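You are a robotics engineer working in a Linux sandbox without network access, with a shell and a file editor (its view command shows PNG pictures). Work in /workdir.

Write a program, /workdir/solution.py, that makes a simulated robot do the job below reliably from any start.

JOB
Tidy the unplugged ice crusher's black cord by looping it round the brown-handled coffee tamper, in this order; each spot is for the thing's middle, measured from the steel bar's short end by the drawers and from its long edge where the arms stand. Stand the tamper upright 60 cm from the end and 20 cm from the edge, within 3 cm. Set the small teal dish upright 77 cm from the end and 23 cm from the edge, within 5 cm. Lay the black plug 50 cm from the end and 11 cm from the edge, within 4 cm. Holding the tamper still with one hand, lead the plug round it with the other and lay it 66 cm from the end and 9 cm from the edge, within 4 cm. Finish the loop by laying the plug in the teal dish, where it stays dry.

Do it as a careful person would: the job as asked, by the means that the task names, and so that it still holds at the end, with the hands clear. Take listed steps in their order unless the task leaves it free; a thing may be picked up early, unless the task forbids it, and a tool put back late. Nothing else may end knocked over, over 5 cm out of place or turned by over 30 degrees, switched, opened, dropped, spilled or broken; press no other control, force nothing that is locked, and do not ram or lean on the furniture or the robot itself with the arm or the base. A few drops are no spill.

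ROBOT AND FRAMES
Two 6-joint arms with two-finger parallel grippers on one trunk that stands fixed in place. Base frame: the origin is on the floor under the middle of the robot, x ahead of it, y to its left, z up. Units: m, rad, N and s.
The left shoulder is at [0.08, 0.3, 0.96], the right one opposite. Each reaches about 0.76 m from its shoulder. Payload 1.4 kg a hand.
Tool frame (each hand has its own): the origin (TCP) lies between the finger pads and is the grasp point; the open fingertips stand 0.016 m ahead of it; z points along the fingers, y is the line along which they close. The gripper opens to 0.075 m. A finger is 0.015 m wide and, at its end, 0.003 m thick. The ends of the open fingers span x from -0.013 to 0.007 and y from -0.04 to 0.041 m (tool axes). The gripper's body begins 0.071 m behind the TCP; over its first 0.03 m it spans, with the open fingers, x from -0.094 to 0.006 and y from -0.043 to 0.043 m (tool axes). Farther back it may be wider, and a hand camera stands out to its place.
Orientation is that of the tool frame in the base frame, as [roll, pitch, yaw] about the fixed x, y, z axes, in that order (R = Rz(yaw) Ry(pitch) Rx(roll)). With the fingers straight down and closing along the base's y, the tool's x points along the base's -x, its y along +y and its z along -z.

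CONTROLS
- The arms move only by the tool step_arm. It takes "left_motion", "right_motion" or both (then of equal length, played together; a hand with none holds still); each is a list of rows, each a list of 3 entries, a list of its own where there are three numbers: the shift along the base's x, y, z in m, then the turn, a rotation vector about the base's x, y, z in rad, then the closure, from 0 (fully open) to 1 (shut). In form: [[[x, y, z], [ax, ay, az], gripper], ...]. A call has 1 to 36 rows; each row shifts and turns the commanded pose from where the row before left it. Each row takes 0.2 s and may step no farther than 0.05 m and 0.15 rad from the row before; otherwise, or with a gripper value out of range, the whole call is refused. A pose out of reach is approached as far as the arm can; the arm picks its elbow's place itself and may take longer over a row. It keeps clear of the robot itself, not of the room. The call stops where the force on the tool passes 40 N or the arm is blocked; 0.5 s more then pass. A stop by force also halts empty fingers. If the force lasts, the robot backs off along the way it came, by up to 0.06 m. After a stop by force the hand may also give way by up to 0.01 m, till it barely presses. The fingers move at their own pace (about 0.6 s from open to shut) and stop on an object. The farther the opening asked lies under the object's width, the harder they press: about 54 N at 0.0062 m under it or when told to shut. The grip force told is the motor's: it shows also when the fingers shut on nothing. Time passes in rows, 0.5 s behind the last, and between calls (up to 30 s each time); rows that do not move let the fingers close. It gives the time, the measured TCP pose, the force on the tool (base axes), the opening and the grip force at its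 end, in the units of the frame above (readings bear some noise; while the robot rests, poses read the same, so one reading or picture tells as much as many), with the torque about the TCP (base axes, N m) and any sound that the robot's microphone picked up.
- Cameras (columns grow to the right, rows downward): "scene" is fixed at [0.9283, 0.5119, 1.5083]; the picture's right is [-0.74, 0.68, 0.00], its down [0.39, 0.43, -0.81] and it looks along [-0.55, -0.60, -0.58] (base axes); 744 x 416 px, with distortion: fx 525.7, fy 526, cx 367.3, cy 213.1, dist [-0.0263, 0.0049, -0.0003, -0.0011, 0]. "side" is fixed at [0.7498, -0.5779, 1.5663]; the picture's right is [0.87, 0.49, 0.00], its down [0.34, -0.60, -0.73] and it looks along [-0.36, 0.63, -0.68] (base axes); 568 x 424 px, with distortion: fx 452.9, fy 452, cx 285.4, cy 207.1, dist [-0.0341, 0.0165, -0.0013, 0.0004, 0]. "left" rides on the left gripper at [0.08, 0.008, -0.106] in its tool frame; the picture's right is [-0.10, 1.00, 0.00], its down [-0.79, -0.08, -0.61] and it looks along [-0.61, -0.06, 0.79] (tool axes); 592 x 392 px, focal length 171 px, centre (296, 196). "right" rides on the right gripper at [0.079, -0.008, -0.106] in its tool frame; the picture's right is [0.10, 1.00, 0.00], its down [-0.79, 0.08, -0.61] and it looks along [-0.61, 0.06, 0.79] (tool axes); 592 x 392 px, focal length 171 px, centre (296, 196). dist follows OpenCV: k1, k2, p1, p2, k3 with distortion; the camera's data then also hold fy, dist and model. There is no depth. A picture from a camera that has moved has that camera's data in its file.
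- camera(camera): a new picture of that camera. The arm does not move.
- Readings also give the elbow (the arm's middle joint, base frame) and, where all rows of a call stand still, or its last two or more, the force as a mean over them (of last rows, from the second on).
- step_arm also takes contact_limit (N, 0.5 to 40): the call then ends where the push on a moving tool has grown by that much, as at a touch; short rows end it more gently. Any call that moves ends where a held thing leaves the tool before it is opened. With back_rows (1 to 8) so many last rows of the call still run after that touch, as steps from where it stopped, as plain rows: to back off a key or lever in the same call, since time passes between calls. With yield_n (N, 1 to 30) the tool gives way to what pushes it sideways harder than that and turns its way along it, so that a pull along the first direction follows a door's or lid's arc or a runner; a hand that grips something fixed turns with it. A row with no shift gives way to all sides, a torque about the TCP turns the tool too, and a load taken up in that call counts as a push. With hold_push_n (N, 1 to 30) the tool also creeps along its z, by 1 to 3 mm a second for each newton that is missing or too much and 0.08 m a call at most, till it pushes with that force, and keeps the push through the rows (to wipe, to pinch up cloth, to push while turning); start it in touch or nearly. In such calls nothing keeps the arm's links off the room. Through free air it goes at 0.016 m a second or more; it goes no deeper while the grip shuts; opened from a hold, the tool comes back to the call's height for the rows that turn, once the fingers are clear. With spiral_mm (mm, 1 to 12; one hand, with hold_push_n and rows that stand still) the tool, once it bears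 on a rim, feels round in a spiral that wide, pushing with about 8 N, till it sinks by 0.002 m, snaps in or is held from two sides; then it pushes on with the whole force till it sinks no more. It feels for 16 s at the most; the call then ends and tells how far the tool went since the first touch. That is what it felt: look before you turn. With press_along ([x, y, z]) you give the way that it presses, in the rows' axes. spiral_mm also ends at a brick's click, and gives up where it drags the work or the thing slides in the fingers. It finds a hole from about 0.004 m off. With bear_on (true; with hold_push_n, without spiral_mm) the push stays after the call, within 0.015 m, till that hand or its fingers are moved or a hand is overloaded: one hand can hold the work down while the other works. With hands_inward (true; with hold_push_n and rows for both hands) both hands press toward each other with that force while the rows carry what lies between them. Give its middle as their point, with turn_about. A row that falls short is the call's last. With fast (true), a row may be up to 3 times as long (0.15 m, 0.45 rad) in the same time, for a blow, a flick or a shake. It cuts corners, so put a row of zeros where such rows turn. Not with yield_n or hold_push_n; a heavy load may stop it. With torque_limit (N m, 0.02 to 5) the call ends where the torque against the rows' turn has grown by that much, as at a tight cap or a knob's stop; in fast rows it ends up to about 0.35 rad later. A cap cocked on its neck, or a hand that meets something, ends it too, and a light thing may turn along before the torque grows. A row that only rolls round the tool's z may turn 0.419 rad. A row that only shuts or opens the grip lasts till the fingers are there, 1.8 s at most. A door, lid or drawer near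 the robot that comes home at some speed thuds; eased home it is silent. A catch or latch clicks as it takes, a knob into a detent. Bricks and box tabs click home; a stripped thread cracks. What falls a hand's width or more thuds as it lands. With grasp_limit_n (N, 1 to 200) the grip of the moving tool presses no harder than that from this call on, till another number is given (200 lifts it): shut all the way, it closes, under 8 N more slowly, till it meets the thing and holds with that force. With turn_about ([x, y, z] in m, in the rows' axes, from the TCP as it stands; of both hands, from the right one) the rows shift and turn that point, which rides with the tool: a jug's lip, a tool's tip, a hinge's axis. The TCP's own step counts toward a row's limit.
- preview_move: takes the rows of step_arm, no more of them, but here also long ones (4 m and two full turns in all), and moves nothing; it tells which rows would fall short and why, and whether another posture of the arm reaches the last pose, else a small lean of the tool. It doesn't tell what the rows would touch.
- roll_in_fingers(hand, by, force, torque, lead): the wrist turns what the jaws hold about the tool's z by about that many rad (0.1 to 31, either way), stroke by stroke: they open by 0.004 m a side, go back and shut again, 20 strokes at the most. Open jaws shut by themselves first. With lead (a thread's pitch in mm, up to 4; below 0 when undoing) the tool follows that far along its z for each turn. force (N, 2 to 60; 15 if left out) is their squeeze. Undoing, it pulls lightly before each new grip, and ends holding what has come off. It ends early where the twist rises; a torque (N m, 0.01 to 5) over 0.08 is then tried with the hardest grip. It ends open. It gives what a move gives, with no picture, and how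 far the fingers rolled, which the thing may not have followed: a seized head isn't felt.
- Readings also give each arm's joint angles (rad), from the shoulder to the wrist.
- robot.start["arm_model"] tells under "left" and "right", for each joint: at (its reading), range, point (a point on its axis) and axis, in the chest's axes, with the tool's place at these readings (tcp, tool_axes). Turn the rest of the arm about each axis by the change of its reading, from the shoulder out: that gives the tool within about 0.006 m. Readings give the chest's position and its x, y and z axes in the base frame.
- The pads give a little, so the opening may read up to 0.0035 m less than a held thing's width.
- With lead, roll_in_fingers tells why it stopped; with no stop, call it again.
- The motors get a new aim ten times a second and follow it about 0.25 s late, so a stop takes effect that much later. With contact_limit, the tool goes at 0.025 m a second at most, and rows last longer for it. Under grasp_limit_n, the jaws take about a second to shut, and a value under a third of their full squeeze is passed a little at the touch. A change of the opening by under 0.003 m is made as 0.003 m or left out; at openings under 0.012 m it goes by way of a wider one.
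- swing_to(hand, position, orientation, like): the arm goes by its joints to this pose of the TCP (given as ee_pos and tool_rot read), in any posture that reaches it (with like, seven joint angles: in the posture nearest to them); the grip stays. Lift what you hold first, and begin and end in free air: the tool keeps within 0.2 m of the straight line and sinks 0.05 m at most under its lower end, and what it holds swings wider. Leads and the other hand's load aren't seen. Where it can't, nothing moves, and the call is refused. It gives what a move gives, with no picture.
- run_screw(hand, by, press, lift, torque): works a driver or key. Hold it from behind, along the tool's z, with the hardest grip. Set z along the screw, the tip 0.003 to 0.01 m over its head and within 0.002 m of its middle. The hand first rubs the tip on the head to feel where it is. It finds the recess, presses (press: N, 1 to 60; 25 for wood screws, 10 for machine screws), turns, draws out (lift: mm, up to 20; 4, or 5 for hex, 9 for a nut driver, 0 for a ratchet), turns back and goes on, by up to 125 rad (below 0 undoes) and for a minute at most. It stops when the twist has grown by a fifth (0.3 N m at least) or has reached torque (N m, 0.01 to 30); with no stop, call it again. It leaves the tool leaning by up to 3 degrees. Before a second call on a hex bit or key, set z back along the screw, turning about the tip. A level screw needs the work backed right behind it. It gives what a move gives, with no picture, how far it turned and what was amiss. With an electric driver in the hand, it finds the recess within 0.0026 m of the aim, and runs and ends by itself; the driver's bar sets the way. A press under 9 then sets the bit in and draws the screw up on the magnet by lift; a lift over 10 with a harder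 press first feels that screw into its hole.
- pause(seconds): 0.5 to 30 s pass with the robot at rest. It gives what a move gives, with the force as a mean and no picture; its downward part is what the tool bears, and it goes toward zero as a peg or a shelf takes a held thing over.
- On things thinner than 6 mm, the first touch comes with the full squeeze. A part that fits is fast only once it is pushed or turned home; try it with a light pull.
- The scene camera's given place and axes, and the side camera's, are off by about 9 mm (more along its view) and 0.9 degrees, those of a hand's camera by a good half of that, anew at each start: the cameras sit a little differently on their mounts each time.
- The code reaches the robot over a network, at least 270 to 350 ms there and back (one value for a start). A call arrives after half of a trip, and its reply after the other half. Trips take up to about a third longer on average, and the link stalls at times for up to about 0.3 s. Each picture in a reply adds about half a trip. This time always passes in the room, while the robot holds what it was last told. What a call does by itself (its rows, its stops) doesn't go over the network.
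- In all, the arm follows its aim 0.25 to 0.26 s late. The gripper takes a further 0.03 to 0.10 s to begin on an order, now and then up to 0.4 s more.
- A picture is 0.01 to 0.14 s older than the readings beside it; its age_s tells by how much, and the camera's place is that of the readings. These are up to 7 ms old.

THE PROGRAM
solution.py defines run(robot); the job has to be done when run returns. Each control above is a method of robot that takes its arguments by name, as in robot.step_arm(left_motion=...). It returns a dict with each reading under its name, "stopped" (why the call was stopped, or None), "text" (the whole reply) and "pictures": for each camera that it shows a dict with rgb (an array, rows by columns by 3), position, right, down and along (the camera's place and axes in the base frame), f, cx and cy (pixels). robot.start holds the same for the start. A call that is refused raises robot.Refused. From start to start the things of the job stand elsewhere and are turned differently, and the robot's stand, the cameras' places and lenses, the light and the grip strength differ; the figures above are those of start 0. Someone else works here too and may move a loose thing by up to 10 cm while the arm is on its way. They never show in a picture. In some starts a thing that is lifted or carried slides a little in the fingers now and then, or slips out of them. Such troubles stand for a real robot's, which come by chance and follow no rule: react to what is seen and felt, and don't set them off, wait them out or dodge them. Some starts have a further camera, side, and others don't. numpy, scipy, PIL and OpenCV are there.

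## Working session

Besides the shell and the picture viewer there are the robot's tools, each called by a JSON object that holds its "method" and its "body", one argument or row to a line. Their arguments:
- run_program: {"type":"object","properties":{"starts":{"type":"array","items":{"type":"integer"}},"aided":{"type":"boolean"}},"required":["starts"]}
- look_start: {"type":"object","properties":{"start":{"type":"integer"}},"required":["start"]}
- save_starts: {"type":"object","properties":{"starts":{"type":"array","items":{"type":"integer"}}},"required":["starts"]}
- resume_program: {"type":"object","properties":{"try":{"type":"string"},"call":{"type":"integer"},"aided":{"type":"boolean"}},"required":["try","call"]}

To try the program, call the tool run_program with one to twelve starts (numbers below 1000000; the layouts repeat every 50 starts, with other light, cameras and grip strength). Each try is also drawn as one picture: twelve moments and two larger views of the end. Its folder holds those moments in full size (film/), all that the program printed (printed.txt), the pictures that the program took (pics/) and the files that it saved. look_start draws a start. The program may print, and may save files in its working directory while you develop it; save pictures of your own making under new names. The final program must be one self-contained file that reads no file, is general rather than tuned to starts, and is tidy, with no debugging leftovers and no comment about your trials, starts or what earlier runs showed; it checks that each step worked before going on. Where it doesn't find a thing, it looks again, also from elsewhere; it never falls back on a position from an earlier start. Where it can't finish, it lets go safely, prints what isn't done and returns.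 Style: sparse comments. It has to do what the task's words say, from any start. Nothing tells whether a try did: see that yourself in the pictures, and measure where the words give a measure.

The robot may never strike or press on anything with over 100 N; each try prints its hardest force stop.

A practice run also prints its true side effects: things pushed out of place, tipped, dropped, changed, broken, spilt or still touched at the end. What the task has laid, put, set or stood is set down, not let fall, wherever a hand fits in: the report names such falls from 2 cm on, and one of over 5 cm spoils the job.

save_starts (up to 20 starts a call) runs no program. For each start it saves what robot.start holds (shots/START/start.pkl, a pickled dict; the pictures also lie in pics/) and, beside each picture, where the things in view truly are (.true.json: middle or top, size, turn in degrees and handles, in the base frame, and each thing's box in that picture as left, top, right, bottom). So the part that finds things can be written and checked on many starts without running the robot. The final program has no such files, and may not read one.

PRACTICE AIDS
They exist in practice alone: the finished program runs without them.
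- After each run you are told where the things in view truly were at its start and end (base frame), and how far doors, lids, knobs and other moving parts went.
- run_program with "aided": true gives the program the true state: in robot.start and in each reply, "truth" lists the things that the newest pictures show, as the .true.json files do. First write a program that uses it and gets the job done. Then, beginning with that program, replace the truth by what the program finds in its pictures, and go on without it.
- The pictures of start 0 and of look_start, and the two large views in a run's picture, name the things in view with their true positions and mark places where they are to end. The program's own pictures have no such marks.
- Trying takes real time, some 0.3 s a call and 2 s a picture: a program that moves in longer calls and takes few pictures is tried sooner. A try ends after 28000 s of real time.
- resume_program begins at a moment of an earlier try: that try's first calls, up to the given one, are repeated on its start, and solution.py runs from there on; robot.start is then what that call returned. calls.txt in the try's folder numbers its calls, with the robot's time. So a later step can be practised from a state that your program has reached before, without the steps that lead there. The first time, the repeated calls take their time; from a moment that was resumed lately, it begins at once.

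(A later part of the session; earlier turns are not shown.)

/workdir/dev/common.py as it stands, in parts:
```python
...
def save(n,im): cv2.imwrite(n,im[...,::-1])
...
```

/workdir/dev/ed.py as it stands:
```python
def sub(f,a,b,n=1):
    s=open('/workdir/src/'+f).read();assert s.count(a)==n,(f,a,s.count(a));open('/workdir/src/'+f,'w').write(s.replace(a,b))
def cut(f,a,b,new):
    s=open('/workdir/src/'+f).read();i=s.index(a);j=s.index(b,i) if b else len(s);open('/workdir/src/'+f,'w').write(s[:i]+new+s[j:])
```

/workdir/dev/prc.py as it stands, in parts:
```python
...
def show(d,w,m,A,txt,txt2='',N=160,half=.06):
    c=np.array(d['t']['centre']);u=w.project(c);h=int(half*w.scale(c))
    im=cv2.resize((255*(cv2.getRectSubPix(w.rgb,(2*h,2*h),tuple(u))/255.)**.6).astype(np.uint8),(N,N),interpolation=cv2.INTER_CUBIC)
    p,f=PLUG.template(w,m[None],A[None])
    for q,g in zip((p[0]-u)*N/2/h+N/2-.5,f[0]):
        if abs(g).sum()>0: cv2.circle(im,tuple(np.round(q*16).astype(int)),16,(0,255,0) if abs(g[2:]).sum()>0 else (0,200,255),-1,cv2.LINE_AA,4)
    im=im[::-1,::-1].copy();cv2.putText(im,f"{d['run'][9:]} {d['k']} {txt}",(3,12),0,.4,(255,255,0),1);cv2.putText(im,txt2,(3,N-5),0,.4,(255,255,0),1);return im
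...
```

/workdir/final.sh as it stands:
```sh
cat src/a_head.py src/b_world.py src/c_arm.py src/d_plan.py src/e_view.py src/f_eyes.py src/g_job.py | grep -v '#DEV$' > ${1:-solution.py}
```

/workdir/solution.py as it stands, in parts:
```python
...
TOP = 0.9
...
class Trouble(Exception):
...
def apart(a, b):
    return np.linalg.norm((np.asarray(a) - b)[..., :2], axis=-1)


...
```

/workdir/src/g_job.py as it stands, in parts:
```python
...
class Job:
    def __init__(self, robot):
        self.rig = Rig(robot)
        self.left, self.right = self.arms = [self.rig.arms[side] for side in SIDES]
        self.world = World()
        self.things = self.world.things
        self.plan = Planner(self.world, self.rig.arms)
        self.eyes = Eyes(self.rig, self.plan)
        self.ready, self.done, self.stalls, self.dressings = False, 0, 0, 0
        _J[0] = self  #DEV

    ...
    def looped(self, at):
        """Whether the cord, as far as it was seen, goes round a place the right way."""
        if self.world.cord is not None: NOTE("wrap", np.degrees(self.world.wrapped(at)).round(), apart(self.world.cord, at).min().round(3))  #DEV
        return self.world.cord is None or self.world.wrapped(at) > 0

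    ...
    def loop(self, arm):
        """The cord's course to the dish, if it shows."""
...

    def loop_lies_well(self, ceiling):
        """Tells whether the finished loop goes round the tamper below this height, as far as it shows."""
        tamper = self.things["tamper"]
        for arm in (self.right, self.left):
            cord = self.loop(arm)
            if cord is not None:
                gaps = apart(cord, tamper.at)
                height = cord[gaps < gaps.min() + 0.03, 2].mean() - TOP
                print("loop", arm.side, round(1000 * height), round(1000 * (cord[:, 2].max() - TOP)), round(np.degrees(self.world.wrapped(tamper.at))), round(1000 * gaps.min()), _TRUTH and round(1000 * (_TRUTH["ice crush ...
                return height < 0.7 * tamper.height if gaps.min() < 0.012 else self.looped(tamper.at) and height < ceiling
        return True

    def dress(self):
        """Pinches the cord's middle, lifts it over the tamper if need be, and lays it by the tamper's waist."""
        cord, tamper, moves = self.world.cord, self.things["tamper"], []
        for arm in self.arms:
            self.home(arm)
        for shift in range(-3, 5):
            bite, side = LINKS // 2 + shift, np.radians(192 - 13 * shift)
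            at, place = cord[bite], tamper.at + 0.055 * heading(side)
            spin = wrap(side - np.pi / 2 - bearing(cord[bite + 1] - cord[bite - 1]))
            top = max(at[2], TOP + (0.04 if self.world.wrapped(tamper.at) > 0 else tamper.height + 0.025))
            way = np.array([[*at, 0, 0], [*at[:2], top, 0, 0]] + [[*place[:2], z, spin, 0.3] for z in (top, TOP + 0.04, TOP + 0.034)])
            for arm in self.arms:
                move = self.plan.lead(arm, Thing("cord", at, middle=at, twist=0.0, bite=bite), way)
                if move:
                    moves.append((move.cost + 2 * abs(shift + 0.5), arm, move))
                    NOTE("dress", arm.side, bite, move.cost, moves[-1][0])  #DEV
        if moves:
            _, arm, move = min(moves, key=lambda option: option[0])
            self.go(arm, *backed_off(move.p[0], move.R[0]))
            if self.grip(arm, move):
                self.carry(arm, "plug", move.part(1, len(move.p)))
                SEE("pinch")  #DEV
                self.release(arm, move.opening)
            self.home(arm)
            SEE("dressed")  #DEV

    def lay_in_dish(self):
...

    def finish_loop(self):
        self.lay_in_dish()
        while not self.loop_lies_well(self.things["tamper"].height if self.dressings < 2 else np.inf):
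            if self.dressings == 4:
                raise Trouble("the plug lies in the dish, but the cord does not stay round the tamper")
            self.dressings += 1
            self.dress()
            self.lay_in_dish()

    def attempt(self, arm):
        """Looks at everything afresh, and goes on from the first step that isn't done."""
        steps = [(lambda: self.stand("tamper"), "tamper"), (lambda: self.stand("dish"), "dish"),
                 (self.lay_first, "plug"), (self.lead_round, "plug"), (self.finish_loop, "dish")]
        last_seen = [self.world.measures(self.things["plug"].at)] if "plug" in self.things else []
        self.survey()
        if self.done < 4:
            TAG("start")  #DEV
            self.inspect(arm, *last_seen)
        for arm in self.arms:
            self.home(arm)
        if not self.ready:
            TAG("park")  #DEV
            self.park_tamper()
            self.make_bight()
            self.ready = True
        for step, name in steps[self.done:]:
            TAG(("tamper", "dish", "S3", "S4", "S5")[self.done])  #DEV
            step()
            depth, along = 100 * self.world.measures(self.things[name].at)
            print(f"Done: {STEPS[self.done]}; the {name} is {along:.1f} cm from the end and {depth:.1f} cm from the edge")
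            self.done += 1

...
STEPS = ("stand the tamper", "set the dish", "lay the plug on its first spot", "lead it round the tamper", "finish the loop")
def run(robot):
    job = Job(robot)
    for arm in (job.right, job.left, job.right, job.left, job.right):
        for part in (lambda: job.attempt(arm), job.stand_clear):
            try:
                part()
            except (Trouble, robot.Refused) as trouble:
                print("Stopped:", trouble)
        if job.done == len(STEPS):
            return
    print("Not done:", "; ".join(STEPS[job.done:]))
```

View /workdir/view/m.png

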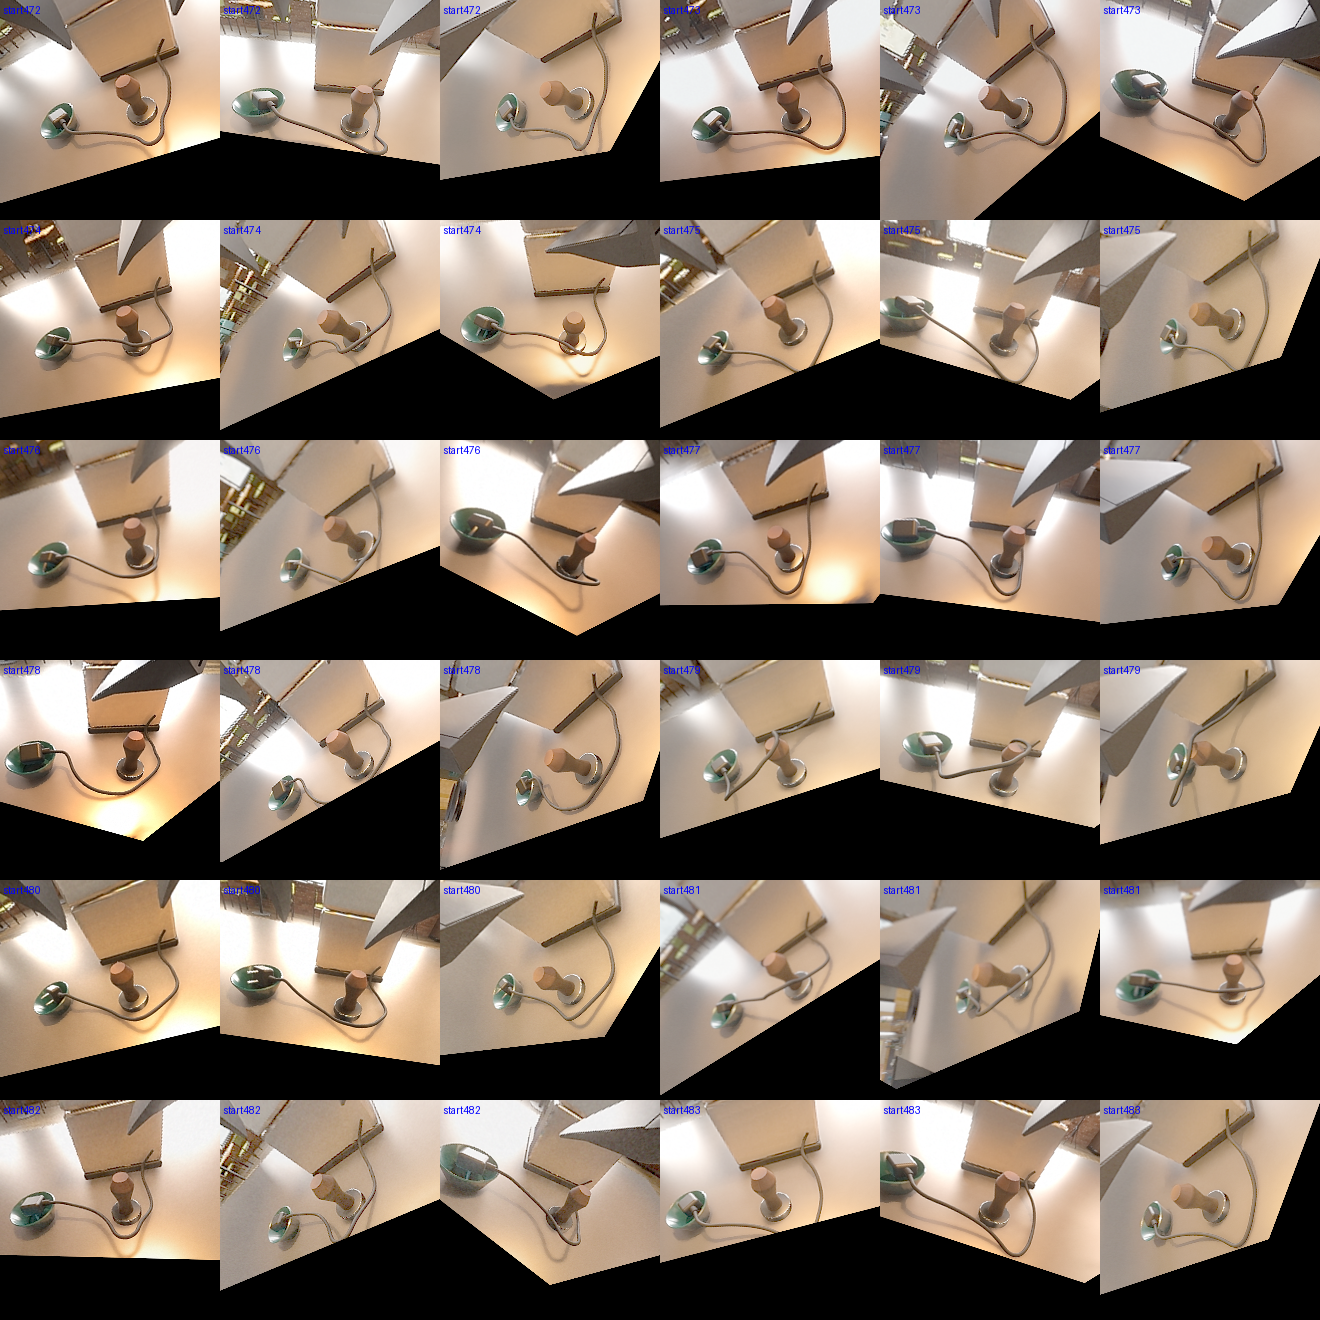

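View /workdir/runs/065_start479/film.png

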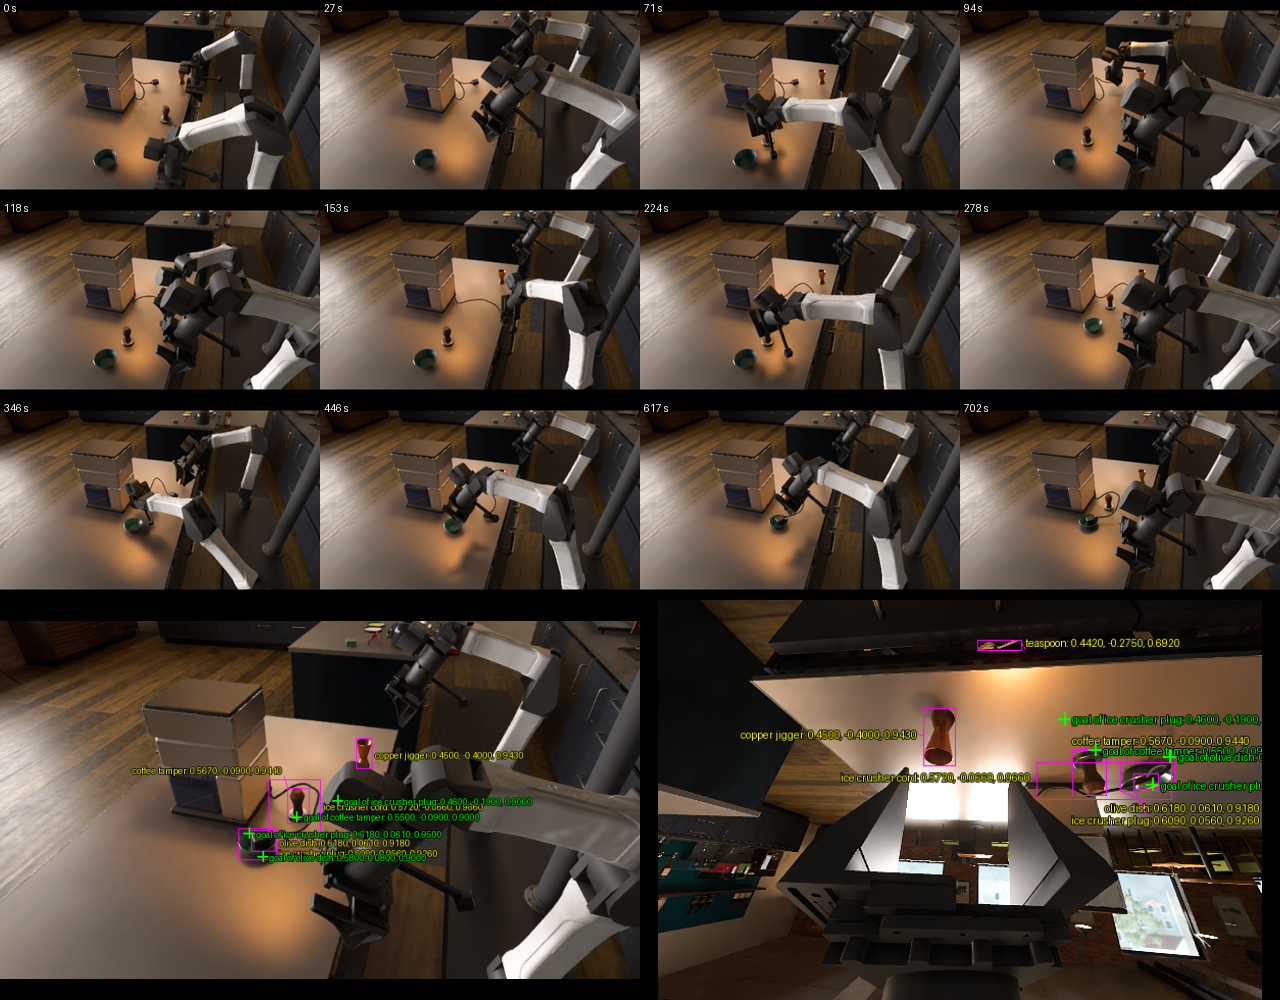

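```bash
cd /workdir && cat dev/seq.py; python3 - <<'EOF'
import glob,re
r='runs/065_start479'
ps=sorted(p for p in glob.glob(r+'/pics/*.png') if re.search(r'_(left|right)\.png',p))[2:]
calls=[(int(l.split()[0]),l.split()[1]) for l in open(r+'/calls.txt') if 'camera' in l]
print([(c,t,'L' if 'left' in p.split('/')[-1] else 'R') for p,(c,t) in zip(ps,calls)][-32:])
EOF
```

```text
import sys,glob,json,re
from PIL import Image, ImageDraw
import numpy as np, cv2
r='runs/'+sys.argv[1];a0,a1,st=map(int,sys.argv[2:5]);u,v,R=map(float,sys.argv[5:8])
S=165;cols=8
ps=sorted(p for p in glob.glob(r+'/pics/*.png') if re.search(r'_(left|right)\.png',p))
calls=[l.split() for l in open(r+'/calls.txt') if 'camera' in l]
ps=ps[2:];print(len(ps),len(calls))
sel=[(p,c) for p,c in zip(ps,calls) if a0<=float(c[1])<=a1][::st]
im=Image.new('RGB',(S*cols,S*((len(sel)+cols-1)//cols)))
bar=json.load(open('dev/bars.json'))[str(int(r.split('start')[-1])%50)]
at=np.array([bar[0]-.375+u,bar[1]-1.143+v,.915])
for i,(p,c) in enumerate(sel):
    j=json.load(open(p[:-4]+'.json'));a=np.asarray(Image.open(p).convert('RGB'))
    o=np.array(j['position']);A=np.array([j['right'],j['down'],j['along']])
    g=np.linspace(R,-R,S)
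    rays=(at+g[None,:,None]*[0,1,0]+g[:,None,None]*[1,0,0]-o)@A.T
    m=(rays[...,:2]/np.maximum(rays[...,2:],.005)*j['f']+[j['cx'],j['cy']]).astype('float32')
    b=cv2.remap(a,m,None,cv2.INTER_CUBIC)/255.
    b=Image.fromarray((b**.7*255).astype('uint8'))
    ImageDraw.Draw(b).text((2,2),f"{c[0]} {c[1]}s {p.split('_')[-1][0]}",fill=(0,255,0))
    im.paste(b,(S*(i%cols),S*(i//cols)))
im.save('view/m.png')
[(164, '346.5', 'R'), (181, '373.5', 'R'), (187, '387.4', 'L'), (189, '392.9', 'L'), (191, '402.4', 'L'), (193, '413.9', 'L'), (195, '430.8', 'L'), (197, '446.8', 'L'), (199, '451.0', 'L'), (218, '484.5', 'L'), (220, '486.9', 'L'), (223, '496.8', 'R'), (225, '499.1', 'R'), (227, '502.3', 'R'), (246, '541.8', 'L'), (248, '544.2', 'L'), (251, '554.7', 'R'), (253, '557.0', 'R'), (255, '560.2', 'R'), (258, '569.4', 'L'), (260, '571.7', 'L'), (262, '577.0', 'L'), (280, '617.3', 'L'), (282, '619.8', 'L'), (285, '630.0', 'R'), (287, '632.5', 'R'), (289, '635.7', 'R'), (307, '678.8', 'L'), (309, '681.3', 'L'), (312, '691.2', 'R'), (314, '693.6', 'R'), (316, '696.8', 'R')]
```

```bash
cd /workdir && python3 dev/seq.py 065_start479 330 702 1 0.2 0.64 0.2 && python3 -c "
from PIL import Image
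ims=[Image.open('runs/065_start479/film/'+f) for f in ('08_346s.png','09_446s.png','10_617s.png','11_702s.png')]
print(ims[0].size)
o=Image.new('RGB',(1320,330))
for i,m in enumerate(ims): o.paste(m.crop((230,120,450,340)).resize((330,330),Image.BICUBIC).point(lambda v:int(255*(v/255)**.7)),(330*i,0))
a=Image.open('view/m.png');b=Image.new('RGB',(1320,a.size[1]+330));b.paste(a,(0,0));b.paste(o,(0,a.size[1]));b.save('view/m.png')"
```

```text
57 57
(640, 400)
```

View /workdir/view/m.png

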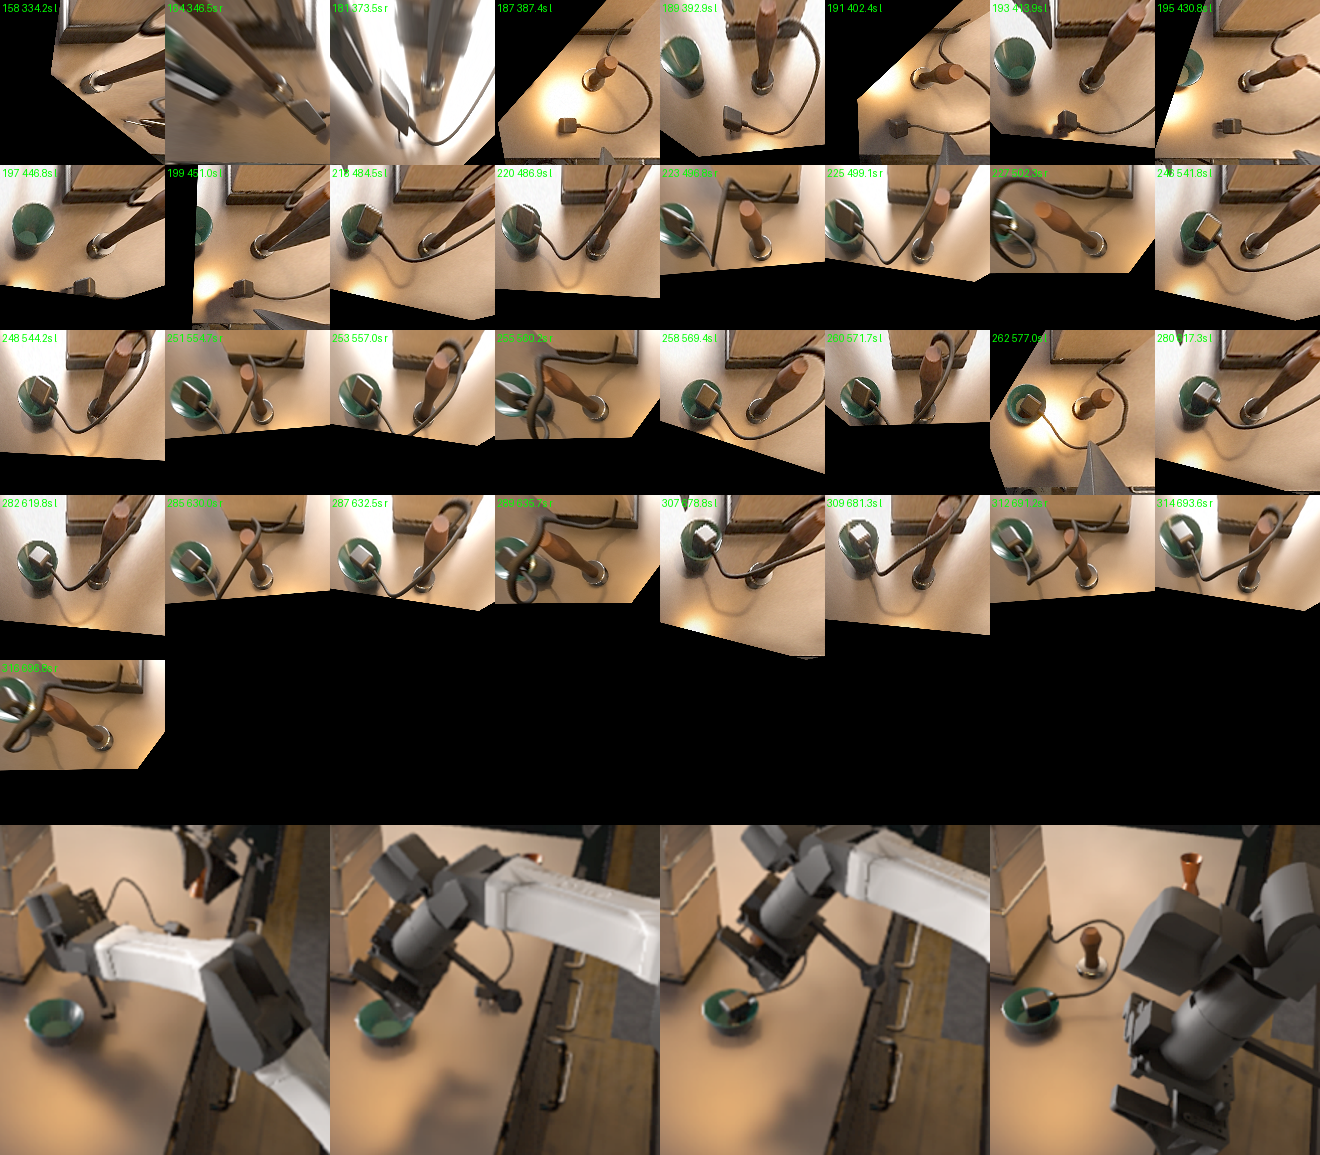

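```bash
cd /workdir && cp -r src src_v15 && cp solution.py final_v15.py && python3 - <<'EOF'
import sys;sys.path.insert(0,'dev')
from ed import *
cut('g_job.py','    def loop_lies_well(self, ceiling):','    def dress(self):','''    def loop_height(self):
        """How high the finished loop passes the tamper: infinite if it doesn't go round it, None if it doesn't show."""
        tamper = self.things["tamper"]
        for arm in (self.right, self.left):
            cord = self.loop(arm)
            if cord is not None:
                gaps = apart(cord, tamper.at)
                height = cord[gaps < gaps.min() + 0.03, 2].mean() - TOP
                goes_round = height < 0.7 * tamper.height if gaps.min() < 0.012 else self.looped(tamper.at)
                return height if goes_round else np.inf
        return None

''')
cut('g_job.py','    def finish_loop(self):','    def attempt(self, arm):','''    def finish_loop(self):
        while True:
            self.lay_in_dish()
            height = self.loop_height()
            if height is None:
                print("The cord does not show well enough to check the finished loop")
                return
            if height < self.things["tamper"].height:
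                return
            self.gave_up = self.dressings >= (2 if np.isfinite(height) else 4)
            if self.gave_up:
                raise Trouble("the plug lies in the dish, but the cord does not stay down round the tamper")
            self.dressings += 1
            self.dress()

''')
sub('g_job.py','''        self.ready, self.done, self.stalls, self.dressings = False, 0, 0, 0
''','''        self.ready = self.gave_up = False
        self.done = self.stalls = self.dressings = 0
''')
sub('g_job.py','''        if job.done == len(STEPS):
            return
''','''        if job.done == len(STEPS):
            return
        if job.gave_up:
            break
''')
EOF
sh final.sh; grep -c DEV solution.py; python3 -c "import solution" && diff final_v15.py solution.py
python3 - <<'EOF'
import ast,re,collections
s=open('/workdir/solution.py').read();t=ast.parse(s)
words=collections.Counter(re.findall(r'[A-Za-z_]\w*',s))
names=set()
for n in ast.walk(t):
    if isinstance(n,(ast.FunctionDef,ast.ClassDef)): names.add(n.name)
    if isinstance(n,ast.Name) and isinstance(n.ctx,ast.Store): names.add(n.id)
    if isinstance(n,ast.Attribute) and isinstance(n.ctx,ast.Store): names.add(n.attr)
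    if isinstance(n,ast.alias): names.add((n.asname or n.name).split('.')[0])
    if isinstance(n,ast.arg): names.add(n.arg)
print('used once:',sorted(k for k in names if words[k]<2))
print([l for l in s.splitlines() if re.search(r'\bopen\(|pickle|truth|imwrite|\.save\(',l)])
print(max(map(len,s.splitlines())))
EOF
grep -n "#" solution.py; grep -n "print(" solution.py; grep -n kink solution.py; sed -n 1,30p solution.py
```

```text
0
1428c1428,1429
<         self.ready, self.done, self.stalls, self.dressings = False, 0, 0, 0
---
>         self.ready = self.gave_up = False
>         self.done = self.stalls = self.dressings = 0
1927,1928c1928,1929
<     def loop_lies_well(self, ceiling):
<         """Tells whether the finished loop goes round the tamper below this height, as far as it shows."""
---
>     def loop_height(self):
>         """How high the finished loop passes the tamper: infinite if it doesn't go round it, None if it doesn't show."""
1935,1936c1936,1938
<                 return height < 0.7 * tamper.height if gaps.min() < 0.012 else self.looped(tamper.at) and height < ceiling
<         return True
---
>                 goes_round = height < 0.7 * tamper.height if gaps.min() < 0.012 else self.looped(tamper.at)
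>                 return height if goes_round else np.inf
>         return None
1987,1990c1989,1999
<         self.lay_in_dish()
<         while not self.loop_lies_well(self.things["tamper"].height if self.dressings < 2 else np.inf):
<             if self.dressings == 4:
<                 raise Trouble("the plug lies in the dish, but the cord does not stay round the tamper")
---
>         while True:
>             self.lay_in_dish()
>             height = self.loop_height()
>             if height is None:
>                 print("The cord does not show well enough to check the finished loop")
>                 return
>             if height < self.things["tamper"].height:
>                 return
>             self.gave_up = self.dressings >= (2 if np.isfinite(height) else 4)
>             if self.gave_up:
>                 raise Trouble("the plug lies in the dish, but the cord does not stay down round the tamper")
1993d2001
<             self.lay_in_dish()
2035a2044,2045
>         if job.gave_up:
>             break
used once: ['__post_init__']
[]
141
18:# Spots as (from the long edge, from the short end).
21:# The bar's fronts stand 2 cm proud of its top; spots are measured from between the two.
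81:# ---------------------------------------------------------------- what stands on the bar
83:# Radius and height (the jigger's with a berth); width in the grip, and the opening that lets go.
88:# The cord's length, where it leaves the crusher's front, and how far from the plug's middle it ends.
190:# ---------------------------------------------------------------- arms
310:# ---------------------------------------------------------------- planning
669:# ---------------------------------------------------------------- moving
744:# ---------------------------------------------------------------- pictures
746:# One open finger in tool axes: its straight edges, and the corners of its bulk and of the gripper's body.
906:# ---------------------------------------------------------------- finding things
914:# The outlines of each round thing, as heights and radii in mm.
918:# How much redder than the top round it each one shows.
922:# The straight edges of the crusher, from the middle of its front's foot.
1205:# The scores from which a fit counts.
1411:# ---------------------------------------------------------------- the job
1414:# Places for the plug while the cord is made ready, well away from the job's spots.
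1416:# Each thing's spot, how far from it the thing may be seen, and where it is aimed.
1442:    # ---- looking
1535:                    # A plug that falls on the rim tips the dish and holds it down.
1546:    # ---- handling
1597:            # Fingers that have met the dish's wall must not stay wedged in it.
1692:    # ---- making the cord ready
1843:    # ---- the steps
1993:                print("The cord does not show well enough to check the finished loop")
2020:            print(f"Done: {STEPS[self.done]}; the {name} is {along:.1f} cm from the end and {depth:.1f} cm from the edge")
2041:                print("Stopped:", trouble)
2046:    print("Not done:", "; ".join(STEPS[job.done:]))
107:    kink: float = 0.0
150:        reach = length - plug.kink - 0.016 - 0.022 * (bend - np.sin(bend)) - 0.02 * np.maximum(bend - 2.6, 0)
1733:            return cheapest([self.leading(arm, *ways)(replace(plug, kink=0.04 * min(self.stalls, 2))), self.drawing(arm, plug)])
"""Loop the ice crusher's cord round the tamper and lay its plug in the dish."""
import copy
import re
from contextlib import suppress
from dataclasses import dataclass, field, replace

import cv2
import numpy as np
from scipy import ndimage
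from scipy.spatial import distance
from scipy.spatial.transform import Rotation

TOP = 0.9
UP = np.array([0.0, 0.0, 1.0])
OPEN = 0.075
SIDES = ("left", "right")

# Spots as (from the long edge, from the short end).
TAMPER_SPOT, DISH_SPOT = (0.20, 0.60), (0.23, 0.77)
FIRST_SPOT, SECOND_SPOT = (0.11, 0.50), (0.09, 0.66)
# The bar's fronts stand 2 cm proud of its top; spots are measured from between the two.
PROUD = 0.015


class Trouble(Exception):
    pass


class NoMove(Trouble):
    pass
```

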